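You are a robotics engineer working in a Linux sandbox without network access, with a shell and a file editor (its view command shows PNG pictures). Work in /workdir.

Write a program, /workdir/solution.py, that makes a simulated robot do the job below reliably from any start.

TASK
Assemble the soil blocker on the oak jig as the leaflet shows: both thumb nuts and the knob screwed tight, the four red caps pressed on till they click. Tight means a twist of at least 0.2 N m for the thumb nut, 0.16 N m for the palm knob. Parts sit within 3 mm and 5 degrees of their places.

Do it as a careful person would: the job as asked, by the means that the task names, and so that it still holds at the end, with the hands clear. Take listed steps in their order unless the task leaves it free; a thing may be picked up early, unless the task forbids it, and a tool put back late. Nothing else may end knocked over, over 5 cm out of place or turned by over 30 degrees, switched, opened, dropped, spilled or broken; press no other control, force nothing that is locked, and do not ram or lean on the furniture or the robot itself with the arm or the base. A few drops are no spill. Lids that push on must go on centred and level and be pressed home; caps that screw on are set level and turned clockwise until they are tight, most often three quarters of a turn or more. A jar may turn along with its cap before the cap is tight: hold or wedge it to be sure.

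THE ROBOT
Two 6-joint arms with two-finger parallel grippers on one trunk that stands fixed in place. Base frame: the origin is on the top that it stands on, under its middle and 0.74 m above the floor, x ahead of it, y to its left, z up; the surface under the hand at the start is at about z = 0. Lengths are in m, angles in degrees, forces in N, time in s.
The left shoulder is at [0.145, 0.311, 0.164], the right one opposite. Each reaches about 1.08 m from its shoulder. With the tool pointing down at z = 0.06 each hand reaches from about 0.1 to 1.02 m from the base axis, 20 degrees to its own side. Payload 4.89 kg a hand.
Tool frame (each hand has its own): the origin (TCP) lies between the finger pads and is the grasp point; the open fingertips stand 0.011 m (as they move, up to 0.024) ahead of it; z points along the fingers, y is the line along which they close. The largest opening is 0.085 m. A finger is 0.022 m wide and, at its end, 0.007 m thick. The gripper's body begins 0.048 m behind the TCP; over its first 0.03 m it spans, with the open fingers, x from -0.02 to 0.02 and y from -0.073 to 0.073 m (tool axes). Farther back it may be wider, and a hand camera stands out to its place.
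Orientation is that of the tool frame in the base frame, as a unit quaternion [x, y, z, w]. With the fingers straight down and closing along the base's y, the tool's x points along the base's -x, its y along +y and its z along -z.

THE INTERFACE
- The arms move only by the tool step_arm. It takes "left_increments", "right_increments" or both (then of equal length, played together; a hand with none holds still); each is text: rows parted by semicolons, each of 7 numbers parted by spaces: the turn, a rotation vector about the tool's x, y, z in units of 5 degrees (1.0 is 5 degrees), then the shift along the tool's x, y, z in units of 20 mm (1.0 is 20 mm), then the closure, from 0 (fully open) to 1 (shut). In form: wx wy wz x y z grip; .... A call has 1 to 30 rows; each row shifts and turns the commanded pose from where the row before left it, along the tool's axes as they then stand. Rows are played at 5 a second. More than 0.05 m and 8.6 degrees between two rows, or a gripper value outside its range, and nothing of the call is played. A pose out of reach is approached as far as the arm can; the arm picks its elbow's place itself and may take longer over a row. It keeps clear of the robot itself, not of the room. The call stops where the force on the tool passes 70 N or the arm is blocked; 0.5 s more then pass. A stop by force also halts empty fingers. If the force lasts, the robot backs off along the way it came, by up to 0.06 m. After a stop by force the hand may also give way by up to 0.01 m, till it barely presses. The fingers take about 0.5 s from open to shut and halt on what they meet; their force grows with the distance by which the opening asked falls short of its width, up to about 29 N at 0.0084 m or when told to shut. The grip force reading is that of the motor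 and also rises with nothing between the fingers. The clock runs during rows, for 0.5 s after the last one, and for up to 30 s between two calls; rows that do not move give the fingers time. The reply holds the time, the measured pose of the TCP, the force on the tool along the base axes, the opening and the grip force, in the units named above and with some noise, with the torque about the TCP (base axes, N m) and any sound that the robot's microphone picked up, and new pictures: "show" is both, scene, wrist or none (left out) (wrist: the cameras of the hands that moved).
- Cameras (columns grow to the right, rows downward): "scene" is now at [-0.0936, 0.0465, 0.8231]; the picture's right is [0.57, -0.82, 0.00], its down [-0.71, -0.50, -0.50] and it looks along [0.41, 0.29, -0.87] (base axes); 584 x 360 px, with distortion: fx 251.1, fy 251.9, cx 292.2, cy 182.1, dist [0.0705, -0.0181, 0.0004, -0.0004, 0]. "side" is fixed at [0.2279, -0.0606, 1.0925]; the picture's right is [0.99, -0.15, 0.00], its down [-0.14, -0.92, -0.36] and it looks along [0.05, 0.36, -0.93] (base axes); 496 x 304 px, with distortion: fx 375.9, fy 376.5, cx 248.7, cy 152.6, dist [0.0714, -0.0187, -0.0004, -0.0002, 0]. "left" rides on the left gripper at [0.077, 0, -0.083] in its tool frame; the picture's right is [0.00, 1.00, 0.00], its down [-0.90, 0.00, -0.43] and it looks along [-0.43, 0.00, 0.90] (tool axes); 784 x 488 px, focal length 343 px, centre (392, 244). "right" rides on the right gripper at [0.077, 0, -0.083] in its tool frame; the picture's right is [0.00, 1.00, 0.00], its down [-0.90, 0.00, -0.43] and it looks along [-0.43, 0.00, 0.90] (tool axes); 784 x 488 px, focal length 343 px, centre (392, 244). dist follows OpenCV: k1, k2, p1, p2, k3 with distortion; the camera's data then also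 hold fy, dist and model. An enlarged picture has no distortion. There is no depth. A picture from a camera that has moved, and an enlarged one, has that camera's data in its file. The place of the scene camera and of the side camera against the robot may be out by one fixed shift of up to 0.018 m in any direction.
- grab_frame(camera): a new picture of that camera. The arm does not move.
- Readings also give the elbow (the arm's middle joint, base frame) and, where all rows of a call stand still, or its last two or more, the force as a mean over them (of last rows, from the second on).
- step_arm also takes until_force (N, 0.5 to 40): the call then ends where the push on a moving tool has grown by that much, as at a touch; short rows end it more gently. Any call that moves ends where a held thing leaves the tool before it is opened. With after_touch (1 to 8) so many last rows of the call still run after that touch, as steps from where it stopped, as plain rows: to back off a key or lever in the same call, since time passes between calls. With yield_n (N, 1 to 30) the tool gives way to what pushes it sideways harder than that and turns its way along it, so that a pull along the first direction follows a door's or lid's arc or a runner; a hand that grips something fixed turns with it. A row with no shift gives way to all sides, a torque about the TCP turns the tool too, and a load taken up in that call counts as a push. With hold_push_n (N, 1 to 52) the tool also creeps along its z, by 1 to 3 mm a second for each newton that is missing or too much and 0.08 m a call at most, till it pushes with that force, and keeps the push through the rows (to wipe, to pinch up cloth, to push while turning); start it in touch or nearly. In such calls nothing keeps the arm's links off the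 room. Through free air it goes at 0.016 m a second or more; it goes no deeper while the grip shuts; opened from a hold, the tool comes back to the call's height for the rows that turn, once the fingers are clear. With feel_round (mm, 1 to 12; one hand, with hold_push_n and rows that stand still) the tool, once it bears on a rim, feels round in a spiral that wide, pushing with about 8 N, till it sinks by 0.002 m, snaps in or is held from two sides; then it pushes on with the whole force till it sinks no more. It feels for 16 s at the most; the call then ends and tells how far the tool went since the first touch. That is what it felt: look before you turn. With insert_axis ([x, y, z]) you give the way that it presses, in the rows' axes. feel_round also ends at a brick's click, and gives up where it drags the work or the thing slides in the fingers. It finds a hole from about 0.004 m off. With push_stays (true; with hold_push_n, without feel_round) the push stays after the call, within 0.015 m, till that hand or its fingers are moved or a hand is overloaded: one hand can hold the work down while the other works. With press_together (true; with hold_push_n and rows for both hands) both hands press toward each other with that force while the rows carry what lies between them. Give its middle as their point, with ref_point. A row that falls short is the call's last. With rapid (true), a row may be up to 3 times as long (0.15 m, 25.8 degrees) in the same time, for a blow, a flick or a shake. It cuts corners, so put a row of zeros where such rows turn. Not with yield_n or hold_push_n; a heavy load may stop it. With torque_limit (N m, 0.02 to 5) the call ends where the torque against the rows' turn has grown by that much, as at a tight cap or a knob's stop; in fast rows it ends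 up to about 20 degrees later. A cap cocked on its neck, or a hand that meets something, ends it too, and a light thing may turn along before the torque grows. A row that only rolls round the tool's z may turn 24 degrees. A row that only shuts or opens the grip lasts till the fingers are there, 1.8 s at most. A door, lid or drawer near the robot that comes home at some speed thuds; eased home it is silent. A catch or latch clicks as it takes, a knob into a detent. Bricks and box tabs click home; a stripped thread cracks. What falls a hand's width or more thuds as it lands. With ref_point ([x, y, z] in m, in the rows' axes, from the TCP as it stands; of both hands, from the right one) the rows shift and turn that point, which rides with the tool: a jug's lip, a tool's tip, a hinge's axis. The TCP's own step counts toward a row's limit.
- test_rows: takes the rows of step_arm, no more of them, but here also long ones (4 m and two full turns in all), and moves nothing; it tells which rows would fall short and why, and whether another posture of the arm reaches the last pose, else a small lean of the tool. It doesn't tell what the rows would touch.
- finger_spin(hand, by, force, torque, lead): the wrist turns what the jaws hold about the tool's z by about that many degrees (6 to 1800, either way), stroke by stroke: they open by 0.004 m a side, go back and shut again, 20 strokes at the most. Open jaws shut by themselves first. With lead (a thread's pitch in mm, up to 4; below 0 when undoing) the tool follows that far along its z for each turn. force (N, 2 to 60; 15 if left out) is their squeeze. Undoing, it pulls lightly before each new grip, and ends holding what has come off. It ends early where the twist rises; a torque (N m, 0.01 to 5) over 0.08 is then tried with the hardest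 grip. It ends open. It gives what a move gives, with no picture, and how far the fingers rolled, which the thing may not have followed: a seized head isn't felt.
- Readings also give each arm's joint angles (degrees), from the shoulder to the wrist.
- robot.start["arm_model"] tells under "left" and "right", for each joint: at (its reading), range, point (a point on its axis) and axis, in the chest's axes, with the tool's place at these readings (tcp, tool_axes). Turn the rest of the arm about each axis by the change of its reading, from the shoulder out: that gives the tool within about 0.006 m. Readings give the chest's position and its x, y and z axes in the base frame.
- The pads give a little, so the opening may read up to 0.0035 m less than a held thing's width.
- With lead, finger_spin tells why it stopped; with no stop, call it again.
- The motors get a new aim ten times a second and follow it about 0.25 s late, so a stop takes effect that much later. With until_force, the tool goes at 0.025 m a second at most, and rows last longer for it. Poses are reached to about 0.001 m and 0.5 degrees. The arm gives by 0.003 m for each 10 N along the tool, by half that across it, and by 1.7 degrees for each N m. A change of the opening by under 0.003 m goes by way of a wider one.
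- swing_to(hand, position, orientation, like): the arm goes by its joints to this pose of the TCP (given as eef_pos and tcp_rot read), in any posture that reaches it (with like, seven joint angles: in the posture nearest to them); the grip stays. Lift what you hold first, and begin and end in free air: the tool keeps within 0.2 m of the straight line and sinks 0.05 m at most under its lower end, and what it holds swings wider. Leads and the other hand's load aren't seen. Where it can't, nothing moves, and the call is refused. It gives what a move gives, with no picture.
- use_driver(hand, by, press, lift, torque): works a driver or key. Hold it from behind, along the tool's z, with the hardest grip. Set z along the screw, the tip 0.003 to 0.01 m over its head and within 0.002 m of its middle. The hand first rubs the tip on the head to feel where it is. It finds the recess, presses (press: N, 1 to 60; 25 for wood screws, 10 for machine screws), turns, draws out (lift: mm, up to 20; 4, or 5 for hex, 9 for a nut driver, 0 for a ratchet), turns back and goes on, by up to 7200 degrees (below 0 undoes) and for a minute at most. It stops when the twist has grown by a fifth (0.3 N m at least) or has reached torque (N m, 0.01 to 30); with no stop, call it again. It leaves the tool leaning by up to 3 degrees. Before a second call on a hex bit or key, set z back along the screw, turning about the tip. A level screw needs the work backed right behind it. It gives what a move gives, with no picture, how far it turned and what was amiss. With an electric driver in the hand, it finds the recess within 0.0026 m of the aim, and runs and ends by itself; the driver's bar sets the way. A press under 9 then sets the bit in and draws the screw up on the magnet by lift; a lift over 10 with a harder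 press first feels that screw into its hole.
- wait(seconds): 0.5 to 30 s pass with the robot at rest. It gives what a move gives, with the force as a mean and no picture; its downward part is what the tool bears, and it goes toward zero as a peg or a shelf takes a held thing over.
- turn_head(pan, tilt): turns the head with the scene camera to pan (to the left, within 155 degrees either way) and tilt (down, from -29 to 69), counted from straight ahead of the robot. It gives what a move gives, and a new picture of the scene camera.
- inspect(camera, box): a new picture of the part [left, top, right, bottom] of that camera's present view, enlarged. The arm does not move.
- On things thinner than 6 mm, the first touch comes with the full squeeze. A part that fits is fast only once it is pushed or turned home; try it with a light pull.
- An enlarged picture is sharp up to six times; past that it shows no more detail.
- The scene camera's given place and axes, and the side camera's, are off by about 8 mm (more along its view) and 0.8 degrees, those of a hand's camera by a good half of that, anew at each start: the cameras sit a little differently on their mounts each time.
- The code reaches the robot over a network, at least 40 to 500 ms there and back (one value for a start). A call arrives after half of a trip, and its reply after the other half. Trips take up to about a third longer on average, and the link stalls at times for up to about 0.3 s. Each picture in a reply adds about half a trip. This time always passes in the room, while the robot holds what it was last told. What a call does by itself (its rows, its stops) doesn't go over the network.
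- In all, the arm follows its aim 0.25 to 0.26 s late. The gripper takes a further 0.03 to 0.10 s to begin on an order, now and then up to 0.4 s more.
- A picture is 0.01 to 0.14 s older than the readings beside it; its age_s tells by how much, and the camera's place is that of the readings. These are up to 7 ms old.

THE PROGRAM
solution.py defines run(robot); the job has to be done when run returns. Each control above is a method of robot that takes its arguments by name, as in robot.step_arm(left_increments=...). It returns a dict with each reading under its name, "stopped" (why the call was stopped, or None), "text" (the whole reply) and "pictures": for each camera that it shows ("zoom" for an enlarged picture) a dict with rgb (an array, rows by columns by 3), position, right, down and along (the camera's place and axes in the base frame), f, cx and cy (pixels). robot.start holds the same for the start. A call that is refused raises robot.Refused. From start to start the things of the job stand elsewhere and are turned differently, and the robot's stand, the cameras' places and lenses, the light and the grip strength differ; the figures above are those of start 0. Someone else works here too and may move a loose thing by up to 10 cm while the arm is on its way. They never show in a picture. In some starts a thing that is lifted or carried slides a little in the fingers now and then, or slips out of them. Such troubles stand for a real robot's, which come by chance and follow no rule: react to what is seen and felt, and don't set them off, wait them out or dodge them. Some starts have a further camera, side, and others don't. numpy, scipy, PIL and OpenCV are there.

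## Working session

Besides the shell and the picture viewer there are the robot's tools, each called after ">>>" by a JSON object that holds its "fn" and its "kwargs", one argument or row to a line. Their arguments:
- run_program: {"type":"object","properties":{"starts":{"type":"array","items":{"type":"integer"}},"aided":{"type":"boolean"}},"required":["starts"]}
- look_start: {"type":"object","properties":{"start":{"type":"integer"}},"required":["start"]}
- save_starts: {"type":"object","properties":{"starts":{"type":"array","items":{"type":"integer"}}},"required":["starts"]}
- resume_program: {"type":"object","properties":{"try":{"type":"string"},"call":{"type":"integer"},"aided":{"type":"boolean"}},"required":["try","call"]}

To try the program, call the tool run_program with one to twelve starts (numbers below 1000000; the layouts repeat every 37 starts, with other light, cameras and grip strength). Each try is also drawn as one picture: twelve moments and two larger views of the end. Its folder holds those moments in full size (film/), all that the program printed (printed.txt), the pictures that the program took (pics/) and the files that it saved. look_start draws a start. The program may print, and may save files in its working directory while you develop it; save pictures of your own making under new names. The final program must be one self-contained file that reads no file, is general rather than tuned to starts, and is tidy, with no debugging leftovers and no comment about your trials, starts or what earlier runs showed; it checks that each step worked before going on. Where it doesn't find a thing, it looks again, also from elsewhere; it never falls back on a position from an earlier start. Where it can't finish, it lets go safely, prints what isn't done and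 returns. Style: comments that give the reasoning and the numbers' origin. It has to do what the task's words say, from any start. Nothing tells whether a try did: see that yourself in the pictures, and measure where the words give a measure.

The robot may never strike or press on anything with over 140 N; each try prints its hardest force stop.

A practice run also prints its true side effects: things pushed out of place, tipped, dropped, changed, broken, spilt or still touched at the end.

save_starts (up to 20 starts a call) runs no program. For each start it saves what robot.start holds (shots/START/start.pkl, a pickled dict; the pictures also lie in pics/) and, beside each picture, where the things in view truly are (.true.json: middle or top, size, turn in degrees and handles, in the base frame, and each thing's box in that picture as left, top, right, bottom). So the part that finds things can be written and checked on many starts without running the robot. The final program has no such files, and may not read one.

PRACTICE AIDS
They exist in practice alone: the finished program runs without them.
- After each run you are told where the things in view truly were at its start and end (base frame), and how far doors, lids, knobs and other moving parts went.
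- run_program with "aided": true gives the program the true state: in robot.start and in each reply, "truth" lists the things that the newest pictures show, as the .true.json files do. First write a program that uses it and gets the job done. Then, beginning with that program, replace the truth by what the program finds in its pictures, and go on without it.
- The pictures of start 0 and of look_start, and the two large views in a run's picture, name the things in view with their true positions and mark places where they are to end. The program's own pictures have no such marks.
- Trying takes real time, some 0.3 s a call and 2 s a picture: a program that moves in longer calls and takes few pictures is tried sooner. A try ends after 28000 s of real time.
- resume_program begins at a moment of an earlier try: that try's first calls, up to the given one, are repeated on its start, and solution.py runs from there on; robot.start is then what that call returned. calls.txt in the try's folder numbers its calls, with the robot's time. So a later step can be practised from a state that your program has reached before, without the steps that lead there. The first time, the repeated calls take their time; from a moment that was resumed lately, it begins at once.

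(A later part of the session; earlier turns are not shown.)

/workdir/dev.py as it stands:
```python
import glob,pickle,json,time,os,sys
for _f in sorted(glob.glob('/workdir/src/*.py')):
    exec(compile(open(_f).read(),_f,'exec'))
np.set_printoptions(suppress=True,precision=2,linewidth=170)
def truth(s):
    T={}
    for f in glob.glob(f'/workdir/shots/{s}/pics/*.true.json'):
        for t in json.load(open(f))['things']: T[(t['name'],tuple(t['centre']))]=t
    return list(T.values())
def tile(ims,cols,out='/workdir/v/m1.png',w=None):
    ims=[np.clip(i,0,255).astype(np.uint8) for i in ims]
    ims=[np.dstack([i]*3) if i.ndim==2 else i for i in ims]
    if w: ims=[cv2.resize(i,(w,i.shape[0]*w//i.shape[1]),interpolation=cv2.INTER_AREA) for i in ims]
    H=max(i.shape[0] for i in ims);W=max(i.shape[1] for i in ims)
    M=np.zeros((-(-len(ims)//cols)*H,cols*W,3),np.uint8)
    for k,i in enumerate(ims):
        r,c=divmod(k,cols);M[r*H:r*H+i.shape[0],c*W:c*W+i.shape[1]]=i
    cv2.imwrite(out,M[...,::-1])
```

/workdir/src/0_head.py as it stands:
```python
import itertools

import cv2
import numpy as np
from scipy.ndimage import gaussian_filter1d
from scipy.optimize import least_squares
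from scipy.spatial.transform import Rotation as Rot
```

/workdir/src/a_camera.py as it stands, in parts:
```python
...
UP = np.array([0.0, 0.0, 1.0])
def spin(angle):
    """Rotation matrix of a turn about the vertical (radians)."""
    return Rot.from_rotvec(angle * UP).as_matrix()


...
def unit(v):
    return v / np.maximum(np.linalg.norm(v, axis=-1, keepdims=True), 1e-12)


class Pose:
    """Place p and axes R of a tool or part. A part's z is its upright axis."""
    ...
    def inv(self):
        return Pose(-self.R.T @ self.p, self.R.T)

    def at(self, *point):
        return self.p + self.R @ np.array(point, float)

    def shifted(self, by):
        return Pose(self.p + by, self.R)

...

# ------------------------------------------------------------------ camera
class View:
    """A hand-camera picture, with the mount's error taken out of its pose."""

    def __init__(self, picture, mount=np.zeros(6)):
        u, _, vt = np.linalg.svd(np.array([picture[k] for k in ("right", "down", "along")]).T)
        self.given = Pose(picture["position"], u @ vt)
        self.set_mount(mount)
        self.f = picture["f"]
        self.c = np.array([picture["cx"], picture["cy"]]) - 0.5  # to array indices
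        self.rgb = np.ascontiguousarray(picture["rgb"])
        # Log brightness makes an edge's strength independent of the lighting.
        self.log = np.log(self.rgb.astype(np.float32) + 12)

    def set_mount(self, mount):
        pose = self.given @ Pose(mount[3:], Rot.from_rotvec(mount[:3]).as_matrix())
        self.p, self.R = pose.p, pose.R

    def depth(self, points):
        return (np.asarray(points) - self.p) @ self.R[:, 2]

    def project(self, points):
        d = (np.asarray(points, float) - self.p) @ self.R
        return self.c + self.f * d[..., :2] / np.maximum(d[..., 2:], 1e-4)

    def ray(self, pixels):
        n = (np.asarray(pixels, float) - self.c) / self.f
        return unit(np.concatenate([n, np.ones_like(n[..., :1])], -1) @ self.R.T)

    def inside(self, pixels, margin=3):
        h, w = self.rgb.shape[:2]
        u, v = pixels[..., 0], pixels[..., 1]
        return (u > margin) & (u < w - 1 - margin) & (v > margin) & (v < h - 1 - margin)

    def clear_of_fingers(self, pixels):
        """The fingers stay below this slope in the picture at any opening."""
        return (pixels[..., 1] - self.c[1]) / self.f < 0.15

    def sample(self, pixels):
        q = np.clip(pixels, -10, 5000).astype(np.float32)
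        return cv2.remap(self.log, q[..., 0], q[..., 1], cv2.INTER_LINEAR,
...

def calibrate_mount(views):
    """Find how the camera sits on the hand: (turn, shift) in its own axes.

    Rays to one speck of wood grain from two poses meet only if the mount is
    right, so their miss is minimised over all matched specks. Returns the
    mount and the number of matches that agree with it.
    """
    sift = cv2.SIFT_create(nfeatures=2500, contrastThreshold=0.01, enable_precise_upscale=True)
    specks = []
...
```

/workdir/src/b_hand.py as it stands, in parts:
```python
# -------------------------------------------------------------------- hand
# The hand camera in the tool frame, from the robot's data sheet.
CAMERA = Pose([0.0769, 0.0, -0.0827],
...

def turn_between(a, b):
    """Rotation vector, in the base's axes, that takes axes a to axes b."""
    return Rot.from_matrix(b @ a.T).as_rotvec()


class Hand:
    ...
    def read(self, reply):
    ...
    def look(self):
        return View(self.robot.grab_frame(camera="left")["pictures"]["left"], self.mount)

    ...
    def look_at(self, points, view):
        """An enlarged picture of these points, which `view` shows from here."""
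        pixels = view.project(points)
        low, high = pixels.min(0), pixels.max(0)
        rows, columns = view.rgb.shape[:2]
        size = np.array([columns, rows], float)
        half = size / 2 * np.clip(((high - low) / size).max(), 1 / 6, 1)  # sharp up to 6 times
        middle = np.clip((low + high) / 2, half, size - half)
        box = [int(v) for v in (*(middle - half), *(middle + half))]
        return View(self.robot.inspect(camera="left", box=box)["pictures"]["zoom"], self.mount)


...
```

>>> {"fn": "run_program", "kwargs": {
  "starts": [1,3,4,5,6,7],
  "aided": true
}}

```text
start 1: the program ran to its end; ended at 116 s after 58 calls; force stops 0; side effects: none; picture: runs/027_start1/film.png
truly, at the start (base frame, m): four-cell mould middle [0.511, 0.509, 0.053], turned -95.0 degrees; guide bar middle [0.371, 0.505, 0.019], turned -88.0 degrees; press bar middle [0.431, 0.507, 0.025], turned -88.0 degrees; ejector middle [0.469, 0.303, 0.077], turned -85.0 degrees; spring middle [0.33, 0.191, 0.041], turned 89.0 degrees; ejector middle [0.548, 0.311, 0.077], turned -85.0 degrees; spring middle [0.329, 0.127, 0.041], turned 89.0 degrees; ejector middle [0.476, 0.223, 0.077], turned -85.0 degrees; spring middle [0.387, 0.19, 0.041], turned 89.0 degrees; ejector middle [0.556, 0.231, 0.077], turned -85.0 degrees; spring middle [0.386, 0.126, 0.041], turned 89.0 degrees; push cap middle [0.216, 0.192, 0.016], turned 89.0 degrees; push cap middle [0.215, 0.128, 0.016], turned 89.0 degrees; push cap middle [0.273, 0.192, 0.016], turned 89.0 degrees; push cap middle [0.272, 0.128, 0.016], turned 89.0 degrees; thumb nut middle [0.159, 0.193, 0.015], turned 89.0 degrees
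truly, at the end (base frame, m): four-cell mould middle [0.511, 0.509, 0.053], turned -95.0 degrees; guide bar middle [0.371, 0.505, 0.019], turned -88.0 degrees; press bar middle [0.431, 0.507, 0.025], turned -88.0 degrees; ejector middle [0.47, 0.305, 0.077], turned -85.0 degrees; spring middle [0.33, 0.191, 0.041], turned 89.0 degrees; ejector middle [0.548, 0.311, 0.077], turned -85.0 degrees; spring middle [0.329, 0.127, 0.041], turned 89.0 degrees; ejector middle [0.476, 0.223, 0.077], turned -85.0 degrees; spring middle [0.387, 0.19, 0.041], turned 89.0 degrees; ejector middle [0.556, 0.231, 0.077], turned -85.0 degrees; spring middle [0.386, 0.126, 0.041], turned 89.0 degrees; push cap middle [0.216, 0.192, 0.016], turned 89.0 degrees; push cap middle [0.215, 0.128, 0.016], turned 89.0 degrees; push cap middle [0.273, 0.192, 0.016], turned 89.0 degrees; push cap middle [0.272, 0.128, 0.016], turned 89.0 degrees; thumb nut middle [0.159, 0.193, 0.015], turned 89.0 degrees

start 3: the program ran to its end; ended at 110 s after 58 calls; force stops 0; side effects: none; picture: runs/027_start3/film.png
truly, at the start (base frame, m): four-cell mould middle [0.53, 0.526, 0.053], turned -106.0 degrees; guide bar middle [0.365, 0.478, 0.019], turned -88.0 degrees; press bar middle [0.425, 0.48, 0.025], turned -88.0 degrees; ejector middle [0.469, 0.312, 0.077], turned -94.0 degrees; spring middle [0.308, 0.233, 0.041], turned 100.0 degrees; ejector middle [0.549, 0.306, 0.077], turned -94.0 degrees; spring middle [0.319, 0.17, 0.041], turned 100.0 degrees; ejector middle [0.463, 0.232, 0.077], turned -94.0 degrees; spring middle [0.364, 0.242, 0.041], turned 100.0 degrees; ejector middle [0.543, 0.226, 0.077], turned -94.0 degrees; spring middle [0.375, 0.179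, 0.041], turned 100.0 degrees; push cap middle [0.196, 0.213, 0.016], turned 100.0 degrees; push cap middle [0.207, 0.15, 0.016], turned 100.0 degrees; push cap middle [0.252, 0.223, 0.016], turned 100.0 degrees; push cap middle [0.263, 0.16, 0.016], turned 100.0 degrees; thumb nut middle [0.139, 0.204, 0.015], turned 100.0 degrees
truly, at the end (base frame, m): four-cell mould middle [0.53, 0.526, 0.053], turned -106.0 degrees; guide bar middle [0.365, 0.478, 0.019], turned -88.0 degrees; press bar middle [0.425, 0.48, 0.025], turned -88.0 degrees; ejector middle [0.471, 0.312, 0.077], turned -95.0 degrees; spring middle [0.308, 0.233, 0.041], turned 100.0 degrees; ejector middle [0.549, 0.306, 0.077], turned -94.0 degrees; spring middle [0.319, 0.17, 0.041], turned 100.0 degrees; ejector middle [0.463, 0.232, 0.077], turned -94.0 degrees; spring middle [0.364, 0.242, 0.041], turned 100.0 degrees; ejector middle [0.543, 0.226, 0.077], turned -94.0 degrees; spring middle [0.375, 0.179, 0.041], turned 100.0 degrees; push cap middle [0.196, 0.213, 0.016], turned 100.0 degrees; push cap middle [0.207, 0.15, 0.016], turned 100.0 degrees; push cap middle [0.252, 0.223, 0.016], turned 100.0 degrees; push cap middle [0.263, 0.16, 0.016], turned 100.0 degrees; thumb nut middle [0.139, 0.204, 0.015], turned 100.0 degrees

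start 4: the program ran to its end; ended at 104 s after 58 calls; force stops 0; side effects: none; picture: runs/027_start4/film.png
truly, at the start (base frame, m): four-cell mould middle [0.55, 0.504, 0.053], turned -91.0 degrees; guide bar middle [0.392, 0.53, 0.019], turned -81.0 degrees; press bar middle [0.452, 0.539, 0.025], turned -81.0 degrees; ejector middle [0.477, 0.314, 0.077], turned -90.0 degrees; spring middle [0.28, 0.202, 0.041], turned 112.0 degrees; ejector middle [0.557, 0.315, 0.077], turned -90.0 degrees; spring middle [0.303, 0.143, 0.041], turned 112.0 degrees; ejector middle [0.478, 0.234, 0.077], turned -90.0 degrees; spring middle [0.333, 0.223, 0.041], turned 112.0 degrees; ejector middle [0.558, 0.235, 0.077], turned -90.0 degrees; spring middle [0.356, 0.164, 0.041], turned 112.0 degrees; push cap middle [0.174, 0.16, 0.016], turned 112.0 degrees; push cap middle [0.198, 0.101, 0.016], turned 112.0 degrees; push cap middle [0.227, 0.181, 0.016], turned 112.0 degrees; push cap middle [0.25, 0.122, 0.016], turned 112.0 degrees; thumb nut middle [0.121, 0.139, 0.015], turned 112.0 degrees
truly, at the end (base frame, m): four-cell mould middle [0.55, 0.504, 0.053], turned -91.0 degrees; guide bar middle [0.392, 0.53, 0.019], turned -81.0 degrees; press bar middle [0.452, 0.539, 0.025], turned -81.0 degrees; ejector middle [0.482, 0.317, 0.077], turned -88.0 degrees; spring middle [0.28, 0.202, 0.041], turned 112.0 degrees; ejector middle [0.558, 0.315, 0.077], turned -90.0 degrees; spring middle [0.303, 0.143, 0.041], turned 112.0 degrees; ejector middle [0.478, 0.235, 0.077], turned -90.0 degrees; spring middle [0.333, 0.223, 0.041], turned 112.0 degrees; ejector middle [0.558, 0.235, 0.077], turned -90.0 degrees; spring middle [0.356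, 0.164, 0.041], turned 112.0 degrees; push cap middle [0.174, 0.16, 0.016], turned 112.0 degrees; push cap middle [0.198, 0.101, 0.016], turned 112.0 degrees; push cap middle [0.227, 0.181, 0.016], turned 112.0 degrees; push cap middle [0.25, 0.122, 0.016], turned 112.0 degrees; thumb nut middle [0.121, 0.139, 0.015], turned 112.0 degrees

start 5: the program ran to its end; ended at 118 s after 58 calls; force stops 0; side effects: none; picture: runs/027_start5/film.png
truly, at the start (base frame, m): four-cell mould middle [0.522, 0.524, 0.053], turned -94.0 degrees; guide bar middle [0.375, 0.502, 0.019], turned -96.0 degrees; press bar middle [0.435, 0.495, 0.025], turned -96.0 degrees; ejector middle [0.501, 0.32, 0.077], turned -92.0 degrees; spring middle [0.297, 0.233, 0.041], turned 80.0 degrees; ejector middle [0.581, 0.318, 0.077], turned -92.0 degrees; spring middle [0.285, 0.17, 0.041], turned 80.0 degrees; ejector middle [0.499, 0.24, 0.077], turned -92.0 degrees; spring middle [0.353, 0.222, 0.041], turned 80.0 degrees; ejector middle [0.579, 0.238, 0.077], turned -92.0 degrees; spring middle [0.342, 0.159, 0.041], turned 80.0 degrees; push cap middle [0.185, 0.253, 0.016], turned 80.0 degrees; push cap middle [0.173, 0.19, 0.016], turned 80.0 degrees; push cap middle [0.241, 0.243, 0.016], turned 80.0 degrees; push cap middle [0.229, 0.18, 0.016], turned 80.0 degrees; thumb nut middle [0.129, 0.263, 0.015], turned 80.0 degrees
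truly, at the end (base frame, m): four-cell mould middle [0.522, 0.524, 0.053], turned -94.0 degrees; guide bar middle [0.375, 0.502, 0.019], turned -96.0 degrees; press bar middle [0.435, 0.495, 0.025], turned -96.0 degrees; ejector middle [0.499, 0.322, 0.077], turned -95.0 degrees; spring middle [0.297, 0.233, 0.041], turned 80.0 degrees; ejector middle [0.581, 0.318, 0.077], turned -91.0 degrees; spring middle [0.285, 0.17, 0.041], turned 80.0 degrees; ejector middle [0.499, 0.24, 0.077], turned -91.0 degrees; spring middle [0.353, 0.222, 0.041], turned 80.0 degrees; ejector middle [0.579, 0.238, 0.077], turned -91.0 degrees; spring middle [0.342, 0.159, 0.041], turned 80.0 degrees; push cap middle [0.185, 0.253, 0.016], turned 80.0 degrees; push cap middle [0.173, 0.19, 0.016], turned 80.0 degrees; push cap middle [0.241, 0.243, 0.016], turned 80.0 degrees; push cap middle [0.229, 0.18, 0.016], turned 80.0 degrees; thumb nut middle [0.129, 0.263, 0.015], turned 80.0 degrees
2 0 t 51.4 done True [  0.   0. -39.] 0 [0.501, 0.321, 0.077] 0.0077
5 2 t 109.5 done True [-0.  2. -2.] 0 [0.397, 0.423, 0.195] 0.0079

start 6: the program ran to its end; ended at 103 s after 58 calls; force stops 0; side effects: none; picture: runs/027_start6/film.png
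truly, at the start (base frame, m): four-cell mould middle [0.55, 0.525, 0.053], turned -86.0 degrees; guide bar middle [0.361, 0.472, 0.019], turned -85.0 degrees; press bar middle [0.421, 0.478, 0.025], turned -85.0 degrees; ejector middle [0.495, 0.304, 0.077], turned -84.0 degrees; spring middle [0.291, 0.16, 0.041], turned 97.0 degrees; ejector middle [0.575, 0.312, 0.077], turned -84.0 degrees; spring middle [0.299, 0.097, 0.041], turned 97.0 degrees; ejector middle [0.504, 0.224, 0.077], turned -84.0 degrees; spring middle [0.347, 0.167, 0.041], turned 97.0 degrees; ejector middle [0.583, 0.233, 0.077], turned -84.0 degrees; spring middle [0.355, 0.104, 0.041], turned 97.0 degrees; push cap middle [0.178, 0.146, 0.016], turned 97.0 degrees; push cap middle [0.186, 0.083, 0.016], turned 97.0 degrees; push cap middle [0.234, 0.153, 0.016], turned 97.0 degrees; push cap middle [0.242, 0.09, 0.016], turned 97.0 degrees; thumb nut middle [0.121, 0.139, 0.015], turned 97.0 degrees
truly, at the end (base frame, m): four-cell mould middle [0.55, 0.525, 0.053], turned -86.0 degrees; guide bar middle [0.361, 0.472, 0.019], turned -85.0 degrees; press bar middle [0.421, 0.478, 0.025], turned -85.0 degrees; ejector middle [0.497, 0.305, 0.077], turned -84.0 degrees; spring middle [0.291, 0.16, 0.041], turned 97.0 degrees; ejector middle [0.575, 0.312, 0.077], turned -84.0 degrees; spring middle [0.299, 0.097, 0.041], turned 97.0 degrees; ejector middle [0.504, 0.224, 0.077], turned -84.0 degrees; spring middle [0.347, 0.167, 0.041], turned 97.0 degrees; ejector middle [0.583, 0.233, 0.077], turned -84.0 degrees; spring middle [0.355, 0.104, 0.041], turned 97.0 degrees; push cap middle [0.178, 0.146, 0.016], turned 97.0 degrees; push cap middle [0.186, 0.083, 0.016], turned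 97.0 degrees; push cap middle [0.234, 0.153, 0.016], turned 97.0 degrees; push cap middle [0.242, 0.09, 0.016], turned 97.0 degrees; thumb nut middle [0.121, 0.139, 0.015], turned 97.0 degrees

start 7: the program ran to its end; ended at 105 s after 58 calls; force stops 0; side effects: none; picture: runs/027_start7/film.png
truly, at the start (base frame, m): four-cell mould middle [0.536, 0.516, 0.053], turned -106.0 degrees; guide bar middle [0.363, 0.47, 0.019], turned -90.0 degrees; press bar middle [0.423, 0.47, 0.025], turned -90.0 degrees; ejector middle [0.469, 0.312, 0.077], turned -93.0 degrees; spring middle [0.294, 0.198, 0.041], turned 80.0 degrees; ejector middle [0.549, 0.308, 0.077], turned -93.0 degrees; spring middle [0.283, 0.135, 0.041], turned 80.0 degrees; ejector middle [0.464, 0.233, 0.077], turned -93.0 degrees; spring middle [0.35, 0.188, 0.041], turned 80.0 degrees; ejector middle [0.544, 0.228, 0.077], turned -93.0 degrees; spring middle [0.339, 0.125, 0.041], turned 80.0 degrees; push cap middle [0.181, 0.218, 0.016], turned 80.0 degrees; push cap middle [0.17, 0.155, 0.016], turned 80.0 degrees; push cap middle [0.238, 0.208, 0.016], turned 80.0 degrees; push cap middle [0.226, 0.145, 0.016], turned 80.0 degrees; thumb nut middle [0.125, 0.228, 0.015], turned 80.0 degrees
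truly, at the end (base frame, m): four-cell mould middle [0.536, 0.516, 0.053], turned -106.0 degrees; guide bar middle [0.363, 0.47, 0.019], turned -90.0 degrees; press bar middle [0.423, 0.47, 0.025], turned -90.0 degrees; ejector middle [0.471, 0.312, 0.077], turned -87.0 degrees; spring middle [0.294, 0.198, 0.041], turned 80.0 degrees; ejector middle [0.549, 0.308, 0.077], turned -93.0 degrees; spring middle [0.283, 0.135, 0.041], turned 80.0 degrees; ejector middle [0.464, 0.233, 0.077], turned -93.0 degrees; spring middle [0.35, 0.188, 0.041], turned 80.0 degrees; ejector middle [0.544, 0.228, 0.077], turned -93.0 degrees; spring middle [0.339, 0.125, 0.041], turned 80.0 degrees; push cap middle [0.181, 0.218, 0.016], turned 80.0 degrees; push cap middle [0.17, 0.155, 0.016], turned 80.0 degrees; push cap middle [0.238, 0.208, 0.016], turned 80.0 degrees; push cap middle [0.226, 0.145, 0.016], turned 80.0 degrees; thumb nut middle [0.125, 0.228, 0.015], turned 80.0 degrees
```

```bash
cd /workdir; python3 - <<'EOF'
s=open('src/0_head.py').read()
s=s.replace("from scipy.spatial.transform","from scipy.spatial import ConvexHull\nfrom scipy.spatial.transform")
open('src/0_head.py','w').write(s)
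s=open('src/a_camera.py').read()
a=s.index('# ------------------------------------------------------------------ camera')
geo,cam=s[:a],s[a:]
geo=geo.replace('''    def shifted(self, by):''','''    def carry(self, points):
        """Points of this frame, in the frame that the pose is given in."""
        return self.p + points @ self.R.T

    def shifted(self, by):''')
open('src/a_geometry.py','w').write(geo)
b=cam.index('def calibrate_mount')
open('src/c_camera.py','w').write('''# ------------------------------------------------------------------ camera
# The hand camera in the tool frame, from the robot's data sheet.
CAMERA = Pose([0.0769, 0.0, -0.0827],
              np.array([[0, 1, 0], [-0.9025, 0, -0.4307], [-0.4307, 0, 0.9025]]).T)


class View:
    """A hand-camera picture, with the mount's error taken out of its pose."""

    def __init__(self, picture, opening, mount):
        u, _, vt = np.linalg.svd(np.array([picture[k] for k in ("right", "down", "along")]).T)
        self.given = Pose(picture["position"], u @ vt)
        self.tool = self.given @ CAMERA.inv()
        self.fingers = fingers(opening)
        self.set_mount(mount)
        self.f = picture["f"]
        self.c = np.array([picture["cx"], picture["cy"]]) - 0.5  # to array indices
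        self.rgb = np.ascontiguousarray(picture["rgb"])
        # Log brightness makes an edge's strength independent of the lighting;
        # the offset keeps the grain in dark places from counting as edges.
        self.levels = [np.log(self.rgb.astype(np.float32) + 12)]
        for _ in range(4):
            self.levels.append(cv2.pyrDown(self.levels[-1]))

    def set_mount(self, mount):
        pose = self.given @ Pose(mount[3:], Rot.from_rotvec(mount[:3]).as_matrix())
        self.p, self.R = pose.p, pose.R

    def depth(self, points):
        return (points - self.p) @ self.R[:, 2]

    def project(self, points):
        d = (points - self.p) @ self.R
        return self.c + self.f * d[..., :2] / np.maximum(d[..., 2:], 1e-4)

    def ray(self, pixels):
        n = (pixels - self.c) / self.f
        return unit(np.concatenate([n, np.ones_like(n[..., :1])], -1) @ self.R.T)

    def inside(self, pixels, margin=4):
        rows, columns = self.rgb.shape[:2]
        u, v = pixels[..., 0], pixels[..., 1]
        return (u > margin) & (u < columns - 1 - margin) & (v > margin) & (v < rows - 1 - margin)

    def shows(self, points):
        """Which points are in the picture and not behind a finger."""
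        local = self.tool.inv()
        seen = self.inside(self.project(points))
        for piece in self.fingers:
            seen &= ~piece.hides(local.carry(points), local.carry(self.p))
        return seen

    def sample(self, pixels, level=0):
        """Log colour at a 2-D array of pixels; each level is twice as blurred."""
        q = np.clip(pixels / 2 ** level, -10, 5000).astype(np.float32)
        return cv2.remap(self.levels[level], q[..., 0], q[..., 1], cv2.INTER_LINEAR,
                         borderMode=cv2.BORDER_REPLICATE)


'''+cam[b:])
s=open('src/b_hand.py').read()
a=s.index('# The hand camera in the tool frame');b=s.index('def turn_between')
s=s[:a]+s[b:]
s=s.replace('["left"], self.mount)','["left"], self.width, self.mount)').replace('["zoom"], self.mount)','["zoom"], self.width, self.mount)')
open('src/f_hand.py','w').write(s)
EOF
rm src/a_camera.py src/b_hand.py
cat > src/b_shapes.py <<'EOF'
# ------------------------------------------------------------------ shapes
# Sizes in this section are in mm. They were measured on the parts in enlarged
# pictures and by touch. A part's origin is the middle of its foot, x its length.
MM = 0.001
PITCH = 51.25                                # of the posts, cells and rod holes
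CELLS = PITCH * np.array([1.5, 0.5, -0.5, -1.5])
STUD = 120.0                                 # from the mould's middle to a stud
FULL_OPEN = 0.085
BORDER, HOLE, RIDGE = range(3)               # kinds of edge


def block(length, width, low, high, x=0.0, y=0.0):
    """Corners of a box."""
    return np.array(list(itertools.product((x - length / 2, x + length / 2),
                                           (y - width / 2, y + width / 2), (low, high))))


def turned(*profile, x=0.0):
    """Corners of a round piece with this profile of (height, radius)."""
    angles = np.linspace(0, 2 * np.pi, 32, endpoint=False)
    return np.array([(x + r * np.cos(a), r * np.sin(a), z) for z, r in profile for a in angles])


def edge(a, b, face, other_face, outward, kind, spacing):
    """Samples along an edge: place, direction, its two faces, outward, kind."""
    count = max(1, round(np.linalg.norm(b - a) / spacing))
    places = a + (np.arange(count)[:, None] + 0.5) / count * (b - a)
    return np.c_[places, np.tile([*unit(b - a), *face, *other_face, *outward, kind], (count, 1))]


def hole(corners, face=UP):
    """The rim of a hole in a flat face."""
    corners = corners * MM
    return np.vstack([edge(a, b, face, face, unit(corners.mean(0) - (a + b) / 2), HOLE, 0.003)
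                      for a, b in zip(corners, np.roll(corners, 1, 0))])


def bore(radius, z, x=0.0, face=UP):
    return hole(turned((z, radius), x=x)[::2], face)


def ridge(a, b):
    """The bright top of a thin wall."""
    a, b = np.array(a) * MM, np.array(b) * MM
    return edge(a, b, UP, UP, unit(np.cross(b - a, UP)), RIDGE, 0.003)


class Solid:
    """A convex piece."""

    def __init__(self, corners):
        self.hull = ConvexHull(corners * MM)
        self.planes = np.unique(self.hull.equations.round(6), axis=0)

    def edges(self, spacing):
        hull, found = self.hull, []
        for i, (facet, neighbours) in enumerate(zip(hull.simplices, hull.neighbors)):
            for k, j in enumerate(neighbours):
                n, m = hull.equations[[i, j], :3]
                if i < j and n @ m < 0.9999:
                    found.append(edge(*hull.points[np.delete(facet, k)], n, m, unit(n + m),
                                      BORDER, spacing))
        return np.vstack(found)

    def gap(self, points):
        """About how far the points are outside; below zero inside."""
        return (points @ self.planes[:, :3].T + self.planes[:, 3]).max(-1)

    def hides(self, points, eye):
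        """Whether the piece lies between the eye and each point."""
        here = points @ self.planes[:, :3].T + self.planes[:, 3]
        rise = self.planes[:, :3] @ eye + self.planes[:, 3] - here
        crossing = -here / np.where(abs(rise) < 1e-12, 1e-12, rise)
        enters = np.where(rise < 0, crossing, 0).max(-1).clip(0)
        leaves = np.where(rise >= 0, crossing, 1).min(-1)
        return enters < leaves


class Shape:
    """What a part looks like: convex pieces, and marks on their faces.

    `tint` weighs the log colour so that the part is higher than anything round
    it; a part that has one is fitted by its outline in that signal alone.
    `bulk` are pieces that take up room but show no dependable edge.
    """

    def __init__(self, name, pieces, marks=(), bulk=(), tint=None, spacing=3.0):
        self.name = name
        self.tint = None if tint is None else np.array(tint, np.float32)
        self.solids = [Solid(corners) for corners in (*pieces, *bulk)]
        self.samples = np.vstack([s.edges(spacing * MM) for s in self.solids[:len(pieces)]]
                                 + list(marks))
        self.corners = np.vstack([s.hull.points for s in self.solids])
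        self.middle = (self.corners.min(0) + self.corners.max(0)) / 2
        self.size = np.ptp(self.corners, axis=0).max()

    def edges_from(self, eye):
        """Places, directions, outward directions and kinds of the edges in sight."""
        place, _, n, m, _, kind = np.split(self.samples, [3, 6, 9, 12, 15], axis=1)
        first, second = (((eye - place) * face).sum(1) > 0 for face in (n, m))
        crease = ((n * m).sum(1) < 0.6) & (self.tint is None)  # over 53 degrees
        seen = self.samples[(first != second) | first & second & (crease | (kind[:, 0] != BORDER))]
        lifted = seen[:, :3] + 0.0002 * (seen[:, 6:9] + seen[:, 9:12])
        seen = seen[~np.any([s.hides(lifted, eye) for s in self.solids], axis=0)]
        return seen[:, :3], seen[:, 3:6], seen[:, 12:15], seen[:, 15]


RED, GREEN, DARK = (1, -1, 0), (-1.2, 1.2, 0), (-0.6, -0.3, 0.2)
ROD_TIP = ((138, 4), (142, 2))
JIG = Shape("jig", [block(272, 90, 0, 20)]
            + [np.r_[block(47.5, 47.5, 20, 63, x), block(40, 40, 63, 68, x)] for x in CELLS],
            [hole(block(15, 15, 68, 68, x)[[0, 2, 6, 4]]) for x in CELLS], spacing=8)
MOULD = Shape("mould", [block(30, 24, 82, 85, x) for x in (-119, 119)]
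              + [turned((85, 3), (103, 3), (105, 2), x=x) for x in (-STUD, STUD)],
              [ridge((-101, y, 75), (101, y, 75)) for y in (-26.05, 26.05)]
              + [ridge((x, -24, 75), (x, 24, 75)) for x in (-PITCH, 0, PITCH)],
              bulk=[block(208, 54, 0, 75)], spacing=4)
EJECTOR = Shape("ejector", [block(47, 47, 10, 12), turned((12, 4), *ROD_TIP)], spacing=3)
ROD = Shape("rod", [turned((132, 4), *ROD_TIP)], [bore(2, 142)], spacing=2)
GUIDE_BAR = Shape("guide bar", [block(268, 24, 0, 10)],
                  [bore(r, z, x, face) for z, face in ((10, UP), (0, -UP))
                   for x, r in [(x, 5) for x in CELLS] + [(-STUD, 3.8), (STUD, 3.8)]], spacing=5)
PRESS_BAR = Shape("press bar", [block(190, 24, 0, 10)], [bore(5, 10, x) for x in CELLS],
                  bulk=[turned((10, 4), (22, 4))], tint=GREEN)
NUT = Shape("thumb nut", [turned((0, 12.8), (14, 12.8))], [bore(3.6, 14), bore(3.6, 0, face=-UP)])
SPRING = Shape("spring", [turned((0, 7.5), (65, 7.5))], tint=DARK)
CAP = Shape("cap", [turned((0, 8), (11, 8), (15, 5))], tint=RED, spacing=2)
KNOB = Shape("knob", [turned((0, 12), (26, 12)), turned((26, 21), (42, 21), (45, 14), (46, 5))],
             tint=DARK)


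def fingertip(opening):
    """How far the tips stand ahead of the TCP (m): 12 mm open, 25 mm shut, on an arc."""
    return np.sqrt(0.0575 ** 2 - (opening / 2 - 0.0057) ** 2) - 0.032


def fingers(opening):
    """Pads, finger backs and links in the tool frame, as the hand camera shows them."""
    tip, pad = fingertip(opening) / MM, opening / 2 / MM
    side = [block(22, 8, tip - 39, tip, y=pad + 4.3),
            np.r_[block(16, 6, tip - 8, tip - 8, y=pad + 11), block(28, 10, tip - 50, tip - 38, y=pad + 12)],
            np.r_[block(40, 30, tip - 56, tip - 40, y=pad + 16), block(40, 64, -80, -62, y=38)]]
    return [Solid(corners * [1, sign, 1]) for corners in side for sign in (1, -1)]


EOF
cat > src/d_fit.py <<'EOF'
# ----------------------------------------------------------------- fitting
def match_edges(shape, pose, view, reach):
    """Look across each of the shape's edges, up to `reach` (m), for it in the picture.

    Returns the edge points, the normals of the planes of sight through what
    was found, how clear each find is (0 for none) and the size of a pixel there.
    """
    points, along, outward, kind = shape.edges_from(pose.inv().carry(view.p))
    points, along, outward = pose.carry(points), along @ pose.R.T, outward @ pose.R.T
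    seen = view.shows(points)
    points, along, outward, kind = points[seen], along[seen], outward[seen], kind[seen]
    if not len(points):
        return points, points, np.zeros(0), np.zeros(0)
    pixel = view.depth(points) / view.f
    spots = view.project(points)
    tangent = unit(view.project(points + 1e-4 * along) - spots)
    normal = tangent[:, ::-1] * [-1, 1]
    normal *= np.sign(((view.project(points + 1e-4 * outward) - spots) * normal).sum(1))[:, None]
    # A wide search uses a blurred picture, where fine texture is gone.
    span = max(reach / np.median(pixel), 2.0)
    level = int(np.clip(np.log2(span / 3), 0, 4))
    step = 2 ** level / 2
    offsets = step * np.arange(-int(span / step) - 6, int(span / step) + 7)
    line = spots[:, None] + offsets[:, None] * normal[:, None]
    profile = sum(view.sample(line + k * step * tangent[:, None], level) for k in (-3, 0, 3)) / 3
    # Scaled so that a sharp step reads as its height in log colour.
    slope = gaussian_filter1d(profile, 2, axis=1, order=1) * 6
    contrast = np.sqrt((slope ** 2).mean(2)) if shape.tint is None else -slope @ shape.tint
    width = max(2.0, 0.0006 / np.median(pixel) / step)  # a wall's top is 1.3 mm wide
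    contrast[kind == RIDGE] = -3 * width ** 2 * gaussian_filter1d(
        profile[kind == RIDGE].mean(2), width, axis=1, order=2)
    peak = np.zeros(contrast.shape, bool)
    peak[:, 1:-1] = (contrast[:, 1:-1] >= contrast[:, :-2]) & (contrast[:, 1:-1] > contrast[:, 2:])
    appeal = np.sqrt(contrast.clip(0)) * peak * (abs(offsets) <= span) * np.exp(-(offsets / span) ** 2)
    rows, best = np.arange(len(points)), appeal.argmax(1).clip(1, len(offsets) - 2)
    a, b, c = (contrast[rows, best + k] for k in (-1, 0, 1))
    shift = offsets[best] + step * ((a - c) / np.minimum(2 * (a - 2 * b + c), -1e-9)).clip(-1, 1)
    found = spots + shift[:, None] * normal
    planes = unit(np.cross(view.ray(found), view.ray(found + tangent)))
    # Wood grain reaches a contrast of about 0.05, a part's edge 0.2 and more.
    clear = np.clip((b - 0.04) / 0.12, 0, 1) * (appeal[rows, best] > 0)
    return points, planes, clear, pixel


def fit(shape, pose, views, slack, reach=0.004, frame=None):
    """Move the shape until its edges lie on those in the pictures.

    `slack` is how far off the pose may be along and about the axes of `frame`
    (mm, degrees; by default upright at the shape's middle). Returns the pose
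    and its quality: the share of the edges in sight that the pictures confirm.
    """
    frame = frame or Pose(pose.at(*shape.middle))
    freedom = np.kron(np.eye(2), frame.R) * np.r_[np.array(slack[:3]) * MM, np.radians(slack[3:])]
    start, amount = pose, np.zeros(6)
    reaches = [reach] * 2 + [r for r in (0.004, 0.002, 0.001, 0.001, 0.0006) if r <= reach]
    for reach in reaches:
        matches = [match_edges(shape, pose, view, reach) for view in views]
        eyes = np.vstack([np.tile(view.p, (len(m[0]), 1)) for view, m in zip(views, matches)])
        points, planes, clear, pixel = (np.concatenate(column) for column in zip(*matches))
        if len(points) < 12:
            return start, 0.0
        points = pose.inv().carry(points)
        noise = np.maximum(0.4 * pixel, max(0.0002, reach / 4))
        for _ in range(4):
            placed = pose.carry(points)
            miss = ((placed - eyes) * planes).sum(1)
            pivot = frame.p + freedom[:3] @ amount
            slope = np.c_[planes, np.cross(placed - pivot, planes)] @ freedom
            # Neighbouring samples err alike, so all together count as 30.
            weight = clear / (noise ** 2 + miss ** 2) * 30 / len(points)
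            amount -= np.linalg.solve(slope.T * weight @ slope + np.eye(6),
                                      slope.T @ (weight * miss) + amount)
            shift, turn = np.split(freedom @ amount, 2)
            turn = Rot.from_rotvec(turn).as_matrix()
            pose = Pose(frame.p + shift + turn @ (start.p - frame.p), turn @ start.R)
    miss = ((pose.carry(points) - eyes) * planes).sum(1)
    return pose, float(np.mean(clear * (abs(miss) < np.maximum(pixel, 0.0004))))


EOF
cat >> dev.py <<'EOF'
M0=np.r_[np.radians([0.435,-0.09,-0.28]),np.array([3.75,-0.67,3.27])/1000]
def draw(v,items,k=2,fingers_too=False):
    im=cv2.resize(v.rgb,None,fx=k,fy=k,interpolation=cv2.INTER_CUBIC)
    def dots(P,col):
        for q in v.project(P):
            if abs(q).max()<5000: cv2.circle(im,tuple(np.round(((q+.5)*k-.5)*8).astype(int)),12*k,col,-1,cv2.LINE_AA,3)
    for shape,pose in items:
        P=pose.carry(shape.edges_from(pose.inv().carry(v.p))[0]); dots(P[v.shows(P)],(0,255,255))
    if fingers_too:
        for f in v.fingers:
            q=v.project(v.tool.carry(f.hull.points)); q=q[abs(q).max(1)<1e4]
            if len(q)>2: cv2.polylines(im,[cv2.convexHull((q*k).astype(np.int32))],True,(255,0,255),k)
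    return im
def fmt(p): return f'{p.p*1000} yaw {np.degrees(p.yaw):.1f} tilt {p.tilt:.1f}'
def load(run): return pickle.load(open(f'/workdir/runs/{run}/D.pkl','rb'))
EOF
cat > t8.py <<'EOF'
from dev import *
ims=[]
FLAT=(5,5,0,0,0,5); FREE=(5,5,5,3,3,3)
Y=lambda d:spin(np.radians(d))
for run,key,w,shape,pose,slack in [
 ('012_start0','m_over',0.054,MOULD,Pose([0.263,0.4694,0.08],Y(90)),FREE),
 ('012_start0','e0_at',0.04,EJECTOR,Pose([0.5283,0.3183,0.006],Y(80)),FREE),
 ('012_start0','e1_overz',0.008,EJECTOR,Pose([0.263,0.495,0.100],Y(0)),FREE),
 ('013_start0','g_over',0.024,GUIDE_BAR,Pose([0.264,0.471,0.206],Y(90)),FREE),
 ('015_start0','n_overz',0.0245,NUT,Pose([0.263,0.590,0.131]),FREE),
 ('022_start0','s1_over',0.0143,SPRING,Pose([0.263,0.495,0.206]),FREE),
 ('022_start0','p_over',0.024,PRESS_BAR,Pose([0.264,0.469,0.206],Y(90)),FREE),
 ('023_start0','c1_over',0.0157,CAP,Pose([0.264,0.495,0.205]),FREE),
 ('024_start0','k_side1',0.085,KNOB,Pose([0.147,0.0528,0.0]),FLAT)]:
    v=View(load(run)[key],w,M0); t=time.time(); p,q=fit(shape,pose,[v],slack); print(key,fmt(p),round(q,2),round(time.time()-t,2))
    ims.append(draw(v,[(shape,p)],fingers_too=True))
tile(ims,3,w=520)
EOF
python3 t8.py
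```

```text
m_over [263.8  469.44  79.47] yaw 90.2 tilt 0.8 1.0 0.08
e0_at [529.02 318.52   3.34] yaw 80.1 tilt 0.0 0.93 0.07
e1_overz [265.16 494.72 102.93] yaw 0.2 tilt 1.5 0.66 0.06
g_over [263.86 470.49 206.43] yaw 90.1 tilt 0.5 0.93 0.05
n_overz [262.65 589.06 129.05] yaw -1.2 tilt 0.9 0.87 0.04
s1_over [264.62 494.66 196.82] yaw 0.6 tilt 1.0 0.97 0.04
p_over [264.07 468.65 205.94] yaw 89.2 tilt 1.5 0.88 0.04
c1_over [264.01 494.6  203.48] yaw -0.0 tilt 4.1 0.95 0.04
k_side1 [147.24  51.64   0.  ] yaw -0.2 tilt 0.0 0.64 0.04
```

View /workdir/v/m1.png

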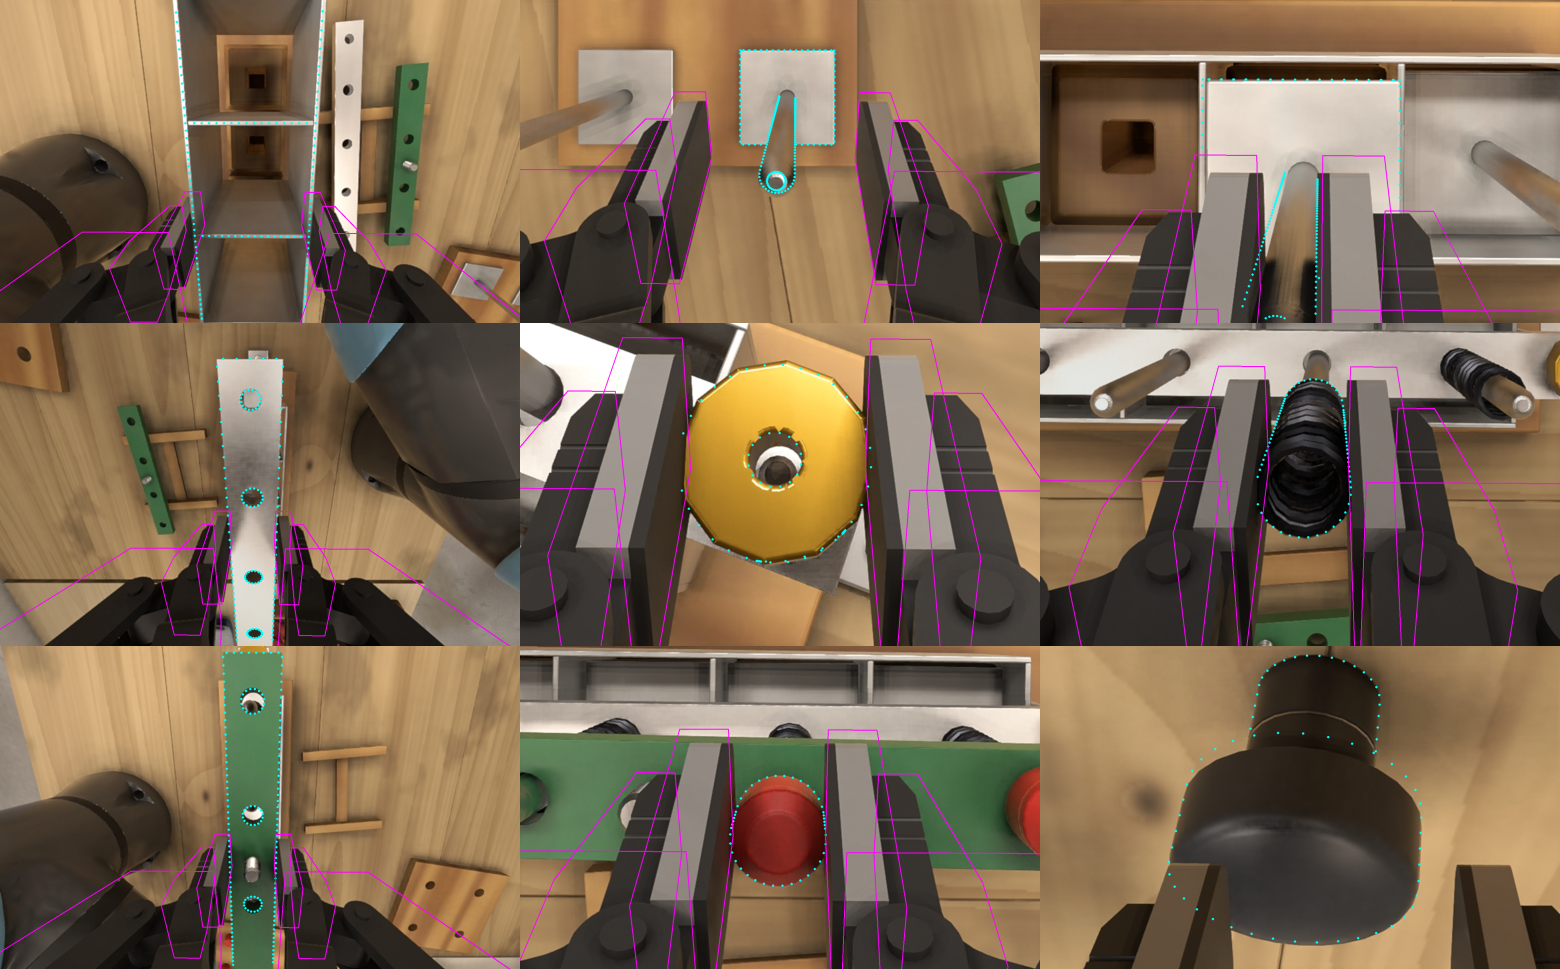

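```bash
cd /workdir; cat > t9.py <<'EOF'
from dev import *
Y=lambda d:spin(np.radians(d))
def resid(shape,pose,views):
    r=[]
    for v in views:
        P,N,c,px=match_edges(shape,pose,v,0.0008); m=((P-v.p)*N).sum(1)*1000
        r.append(np.where(c>0.3,np.log1p((m/0.1)**2),3.5))
    return np.concatenate(r).mean()
def tune(make,x,sets,steps=(0.3,0.1,0.04)):
    x=np.array(x,float)
    def cost(x):
        s=make(*x); out=[]
        for g in sets:
            g[0]=fit(s,g[0],g[1],(2,2,0,0,0,2),0.001)[0]; out.append(resid(s,g[0],g[1]))
        return np.mean(out)
    best=cost(x)
    for st in steps:
        for rep in range(2):
            for i in range(len(x)):
                for sg in (1,-1):
                    while True:
                        y=x.copy(); y[i]+=sg*st; c=cost(y)
                        if c<best-1e-4: x,best=y,c
                        else: break
    s=make(*x); print(s.name,x,round(best,2),'zbias',np.array([fit(s,g[0],[v],(5,5,10,0,0,3))[0].p[2]-g[0].p[2] for g in sets for v in g[1]])*1000)
D7=load('007_start0'); V7=lambda k:View(D7[k],0.085,M0)
D=load('012_start0')
def prep(shape,sets): return [[fit(shape,p,v,(5,5,0,0,0,5))[0],v] for p,v in sets]
E=lambda a,b:Pose(np.array([0.5283,0.31825,0.006])+Y(-10)@[0.04*(a+1),0.04*(b-1),0],Y(80))
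sets=prep(EJECTOR,[(E(a,b),[View(D[f'e{k}_at'],0.04,M0)]) for k,(a,b) in enumerate([(-1,1),(-1,-1),(1,1)])])
tune(lambda w,r,z1,z2,r2:Shape('ej',[block(w,w,10,12),turned((12,r),(z1,r),(z2,r2))]),[46.5,4,138,142,2],sets)
D=load('015_start0')
sets=prep(NUT,[(Pose([0.159,0.2245,0.008]),[View(D[k],0.04,M0)]) for k in ('n_hover','n_at')]+[(Pose([0.159,0.2245,0.008]),[V7('small1')]),(Pose([0.149,0.161,0.008]),[V7('small2')])])
tune(lambda r,h:Shape('nut',[turned((0,r),(14,r))],[bore(h,14)]),[12.6,3.6],sets)
D=load('022_start0')
sets=prep(SPRING,[(Pose([*xy,0.008]),[View(D[f's{k}_{a}'],w,M0)]) for k,xy in enumerate([(0.384,0.189),(0.3282,0.198)]) for a,w in (('hover',0.03),('grip',0.0143))]+[(Pose([0.3282,0.198,0.008]),[V7('spring0')])])
tune(lambda r,a,b:Shape('spring',[turned((a,r),(b,r))],tint=DARK),[7.1,0,65],sets)
D=load('023_start0')
sets=prep(CAP,[(Pose([*xy,0.008]),[View(D[f'c{k}_{a}'],w,M0)]) for k,xy in enumerate([(0.271,0.207),(0.215,0.216)]) for a,w in (('hover',0.03),('grip',0.0157))])
tune(lambda r,a:Shape('cap',[turned((0,r),(a,r),(15,5))],tint=RED,spacing=2),[7.9,11],sets)
D=load('024_start0')
sets=prep(KNOB,[(Pose([0.147,0.0528,0]),[View(D[k],w,M0) for k,w in (('k_side1',0.07),('k_side2',0.085),('k_hover',0.06))])])
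tune(lambda s,a,r,b,r2,c:Shape('knob',[turned((0,s),(a,s)),turned((a,r),(b,r),(c,r2),(46,5))],tint=DARK),[12,29,21,42,14,45],sets)
print(fmt(sets[0][0]))
EOF
time python3 t9.py
```

```text
ej [ 46.46   3.94 137.88 141.1    2.  ] 0.56 zbias [-0.22  0.07  0.13]
nut [12.22  3.54] 1.01 zbias [ 0.35  0.04  4.25 -0.16]
spring [ 6.84  1.   66.08] 0.82 zbias [ 0.34 -1.17  0.49 -0.29 -1.99]
cap [ 7.9 12.4] 0.6 zbias [ 0.17 -0.67  0.32 -0.79]
knob [11.48 29.6  20.7  42.3  14.   45.  ] 1.3 zbias [ 1.58 -0.   -0.35]
[147.14  52.97   0.  ] yaw 5.4 tilt 0.0
real	0m54.473s
user	0m53.091s
sys	0m0.364s
```

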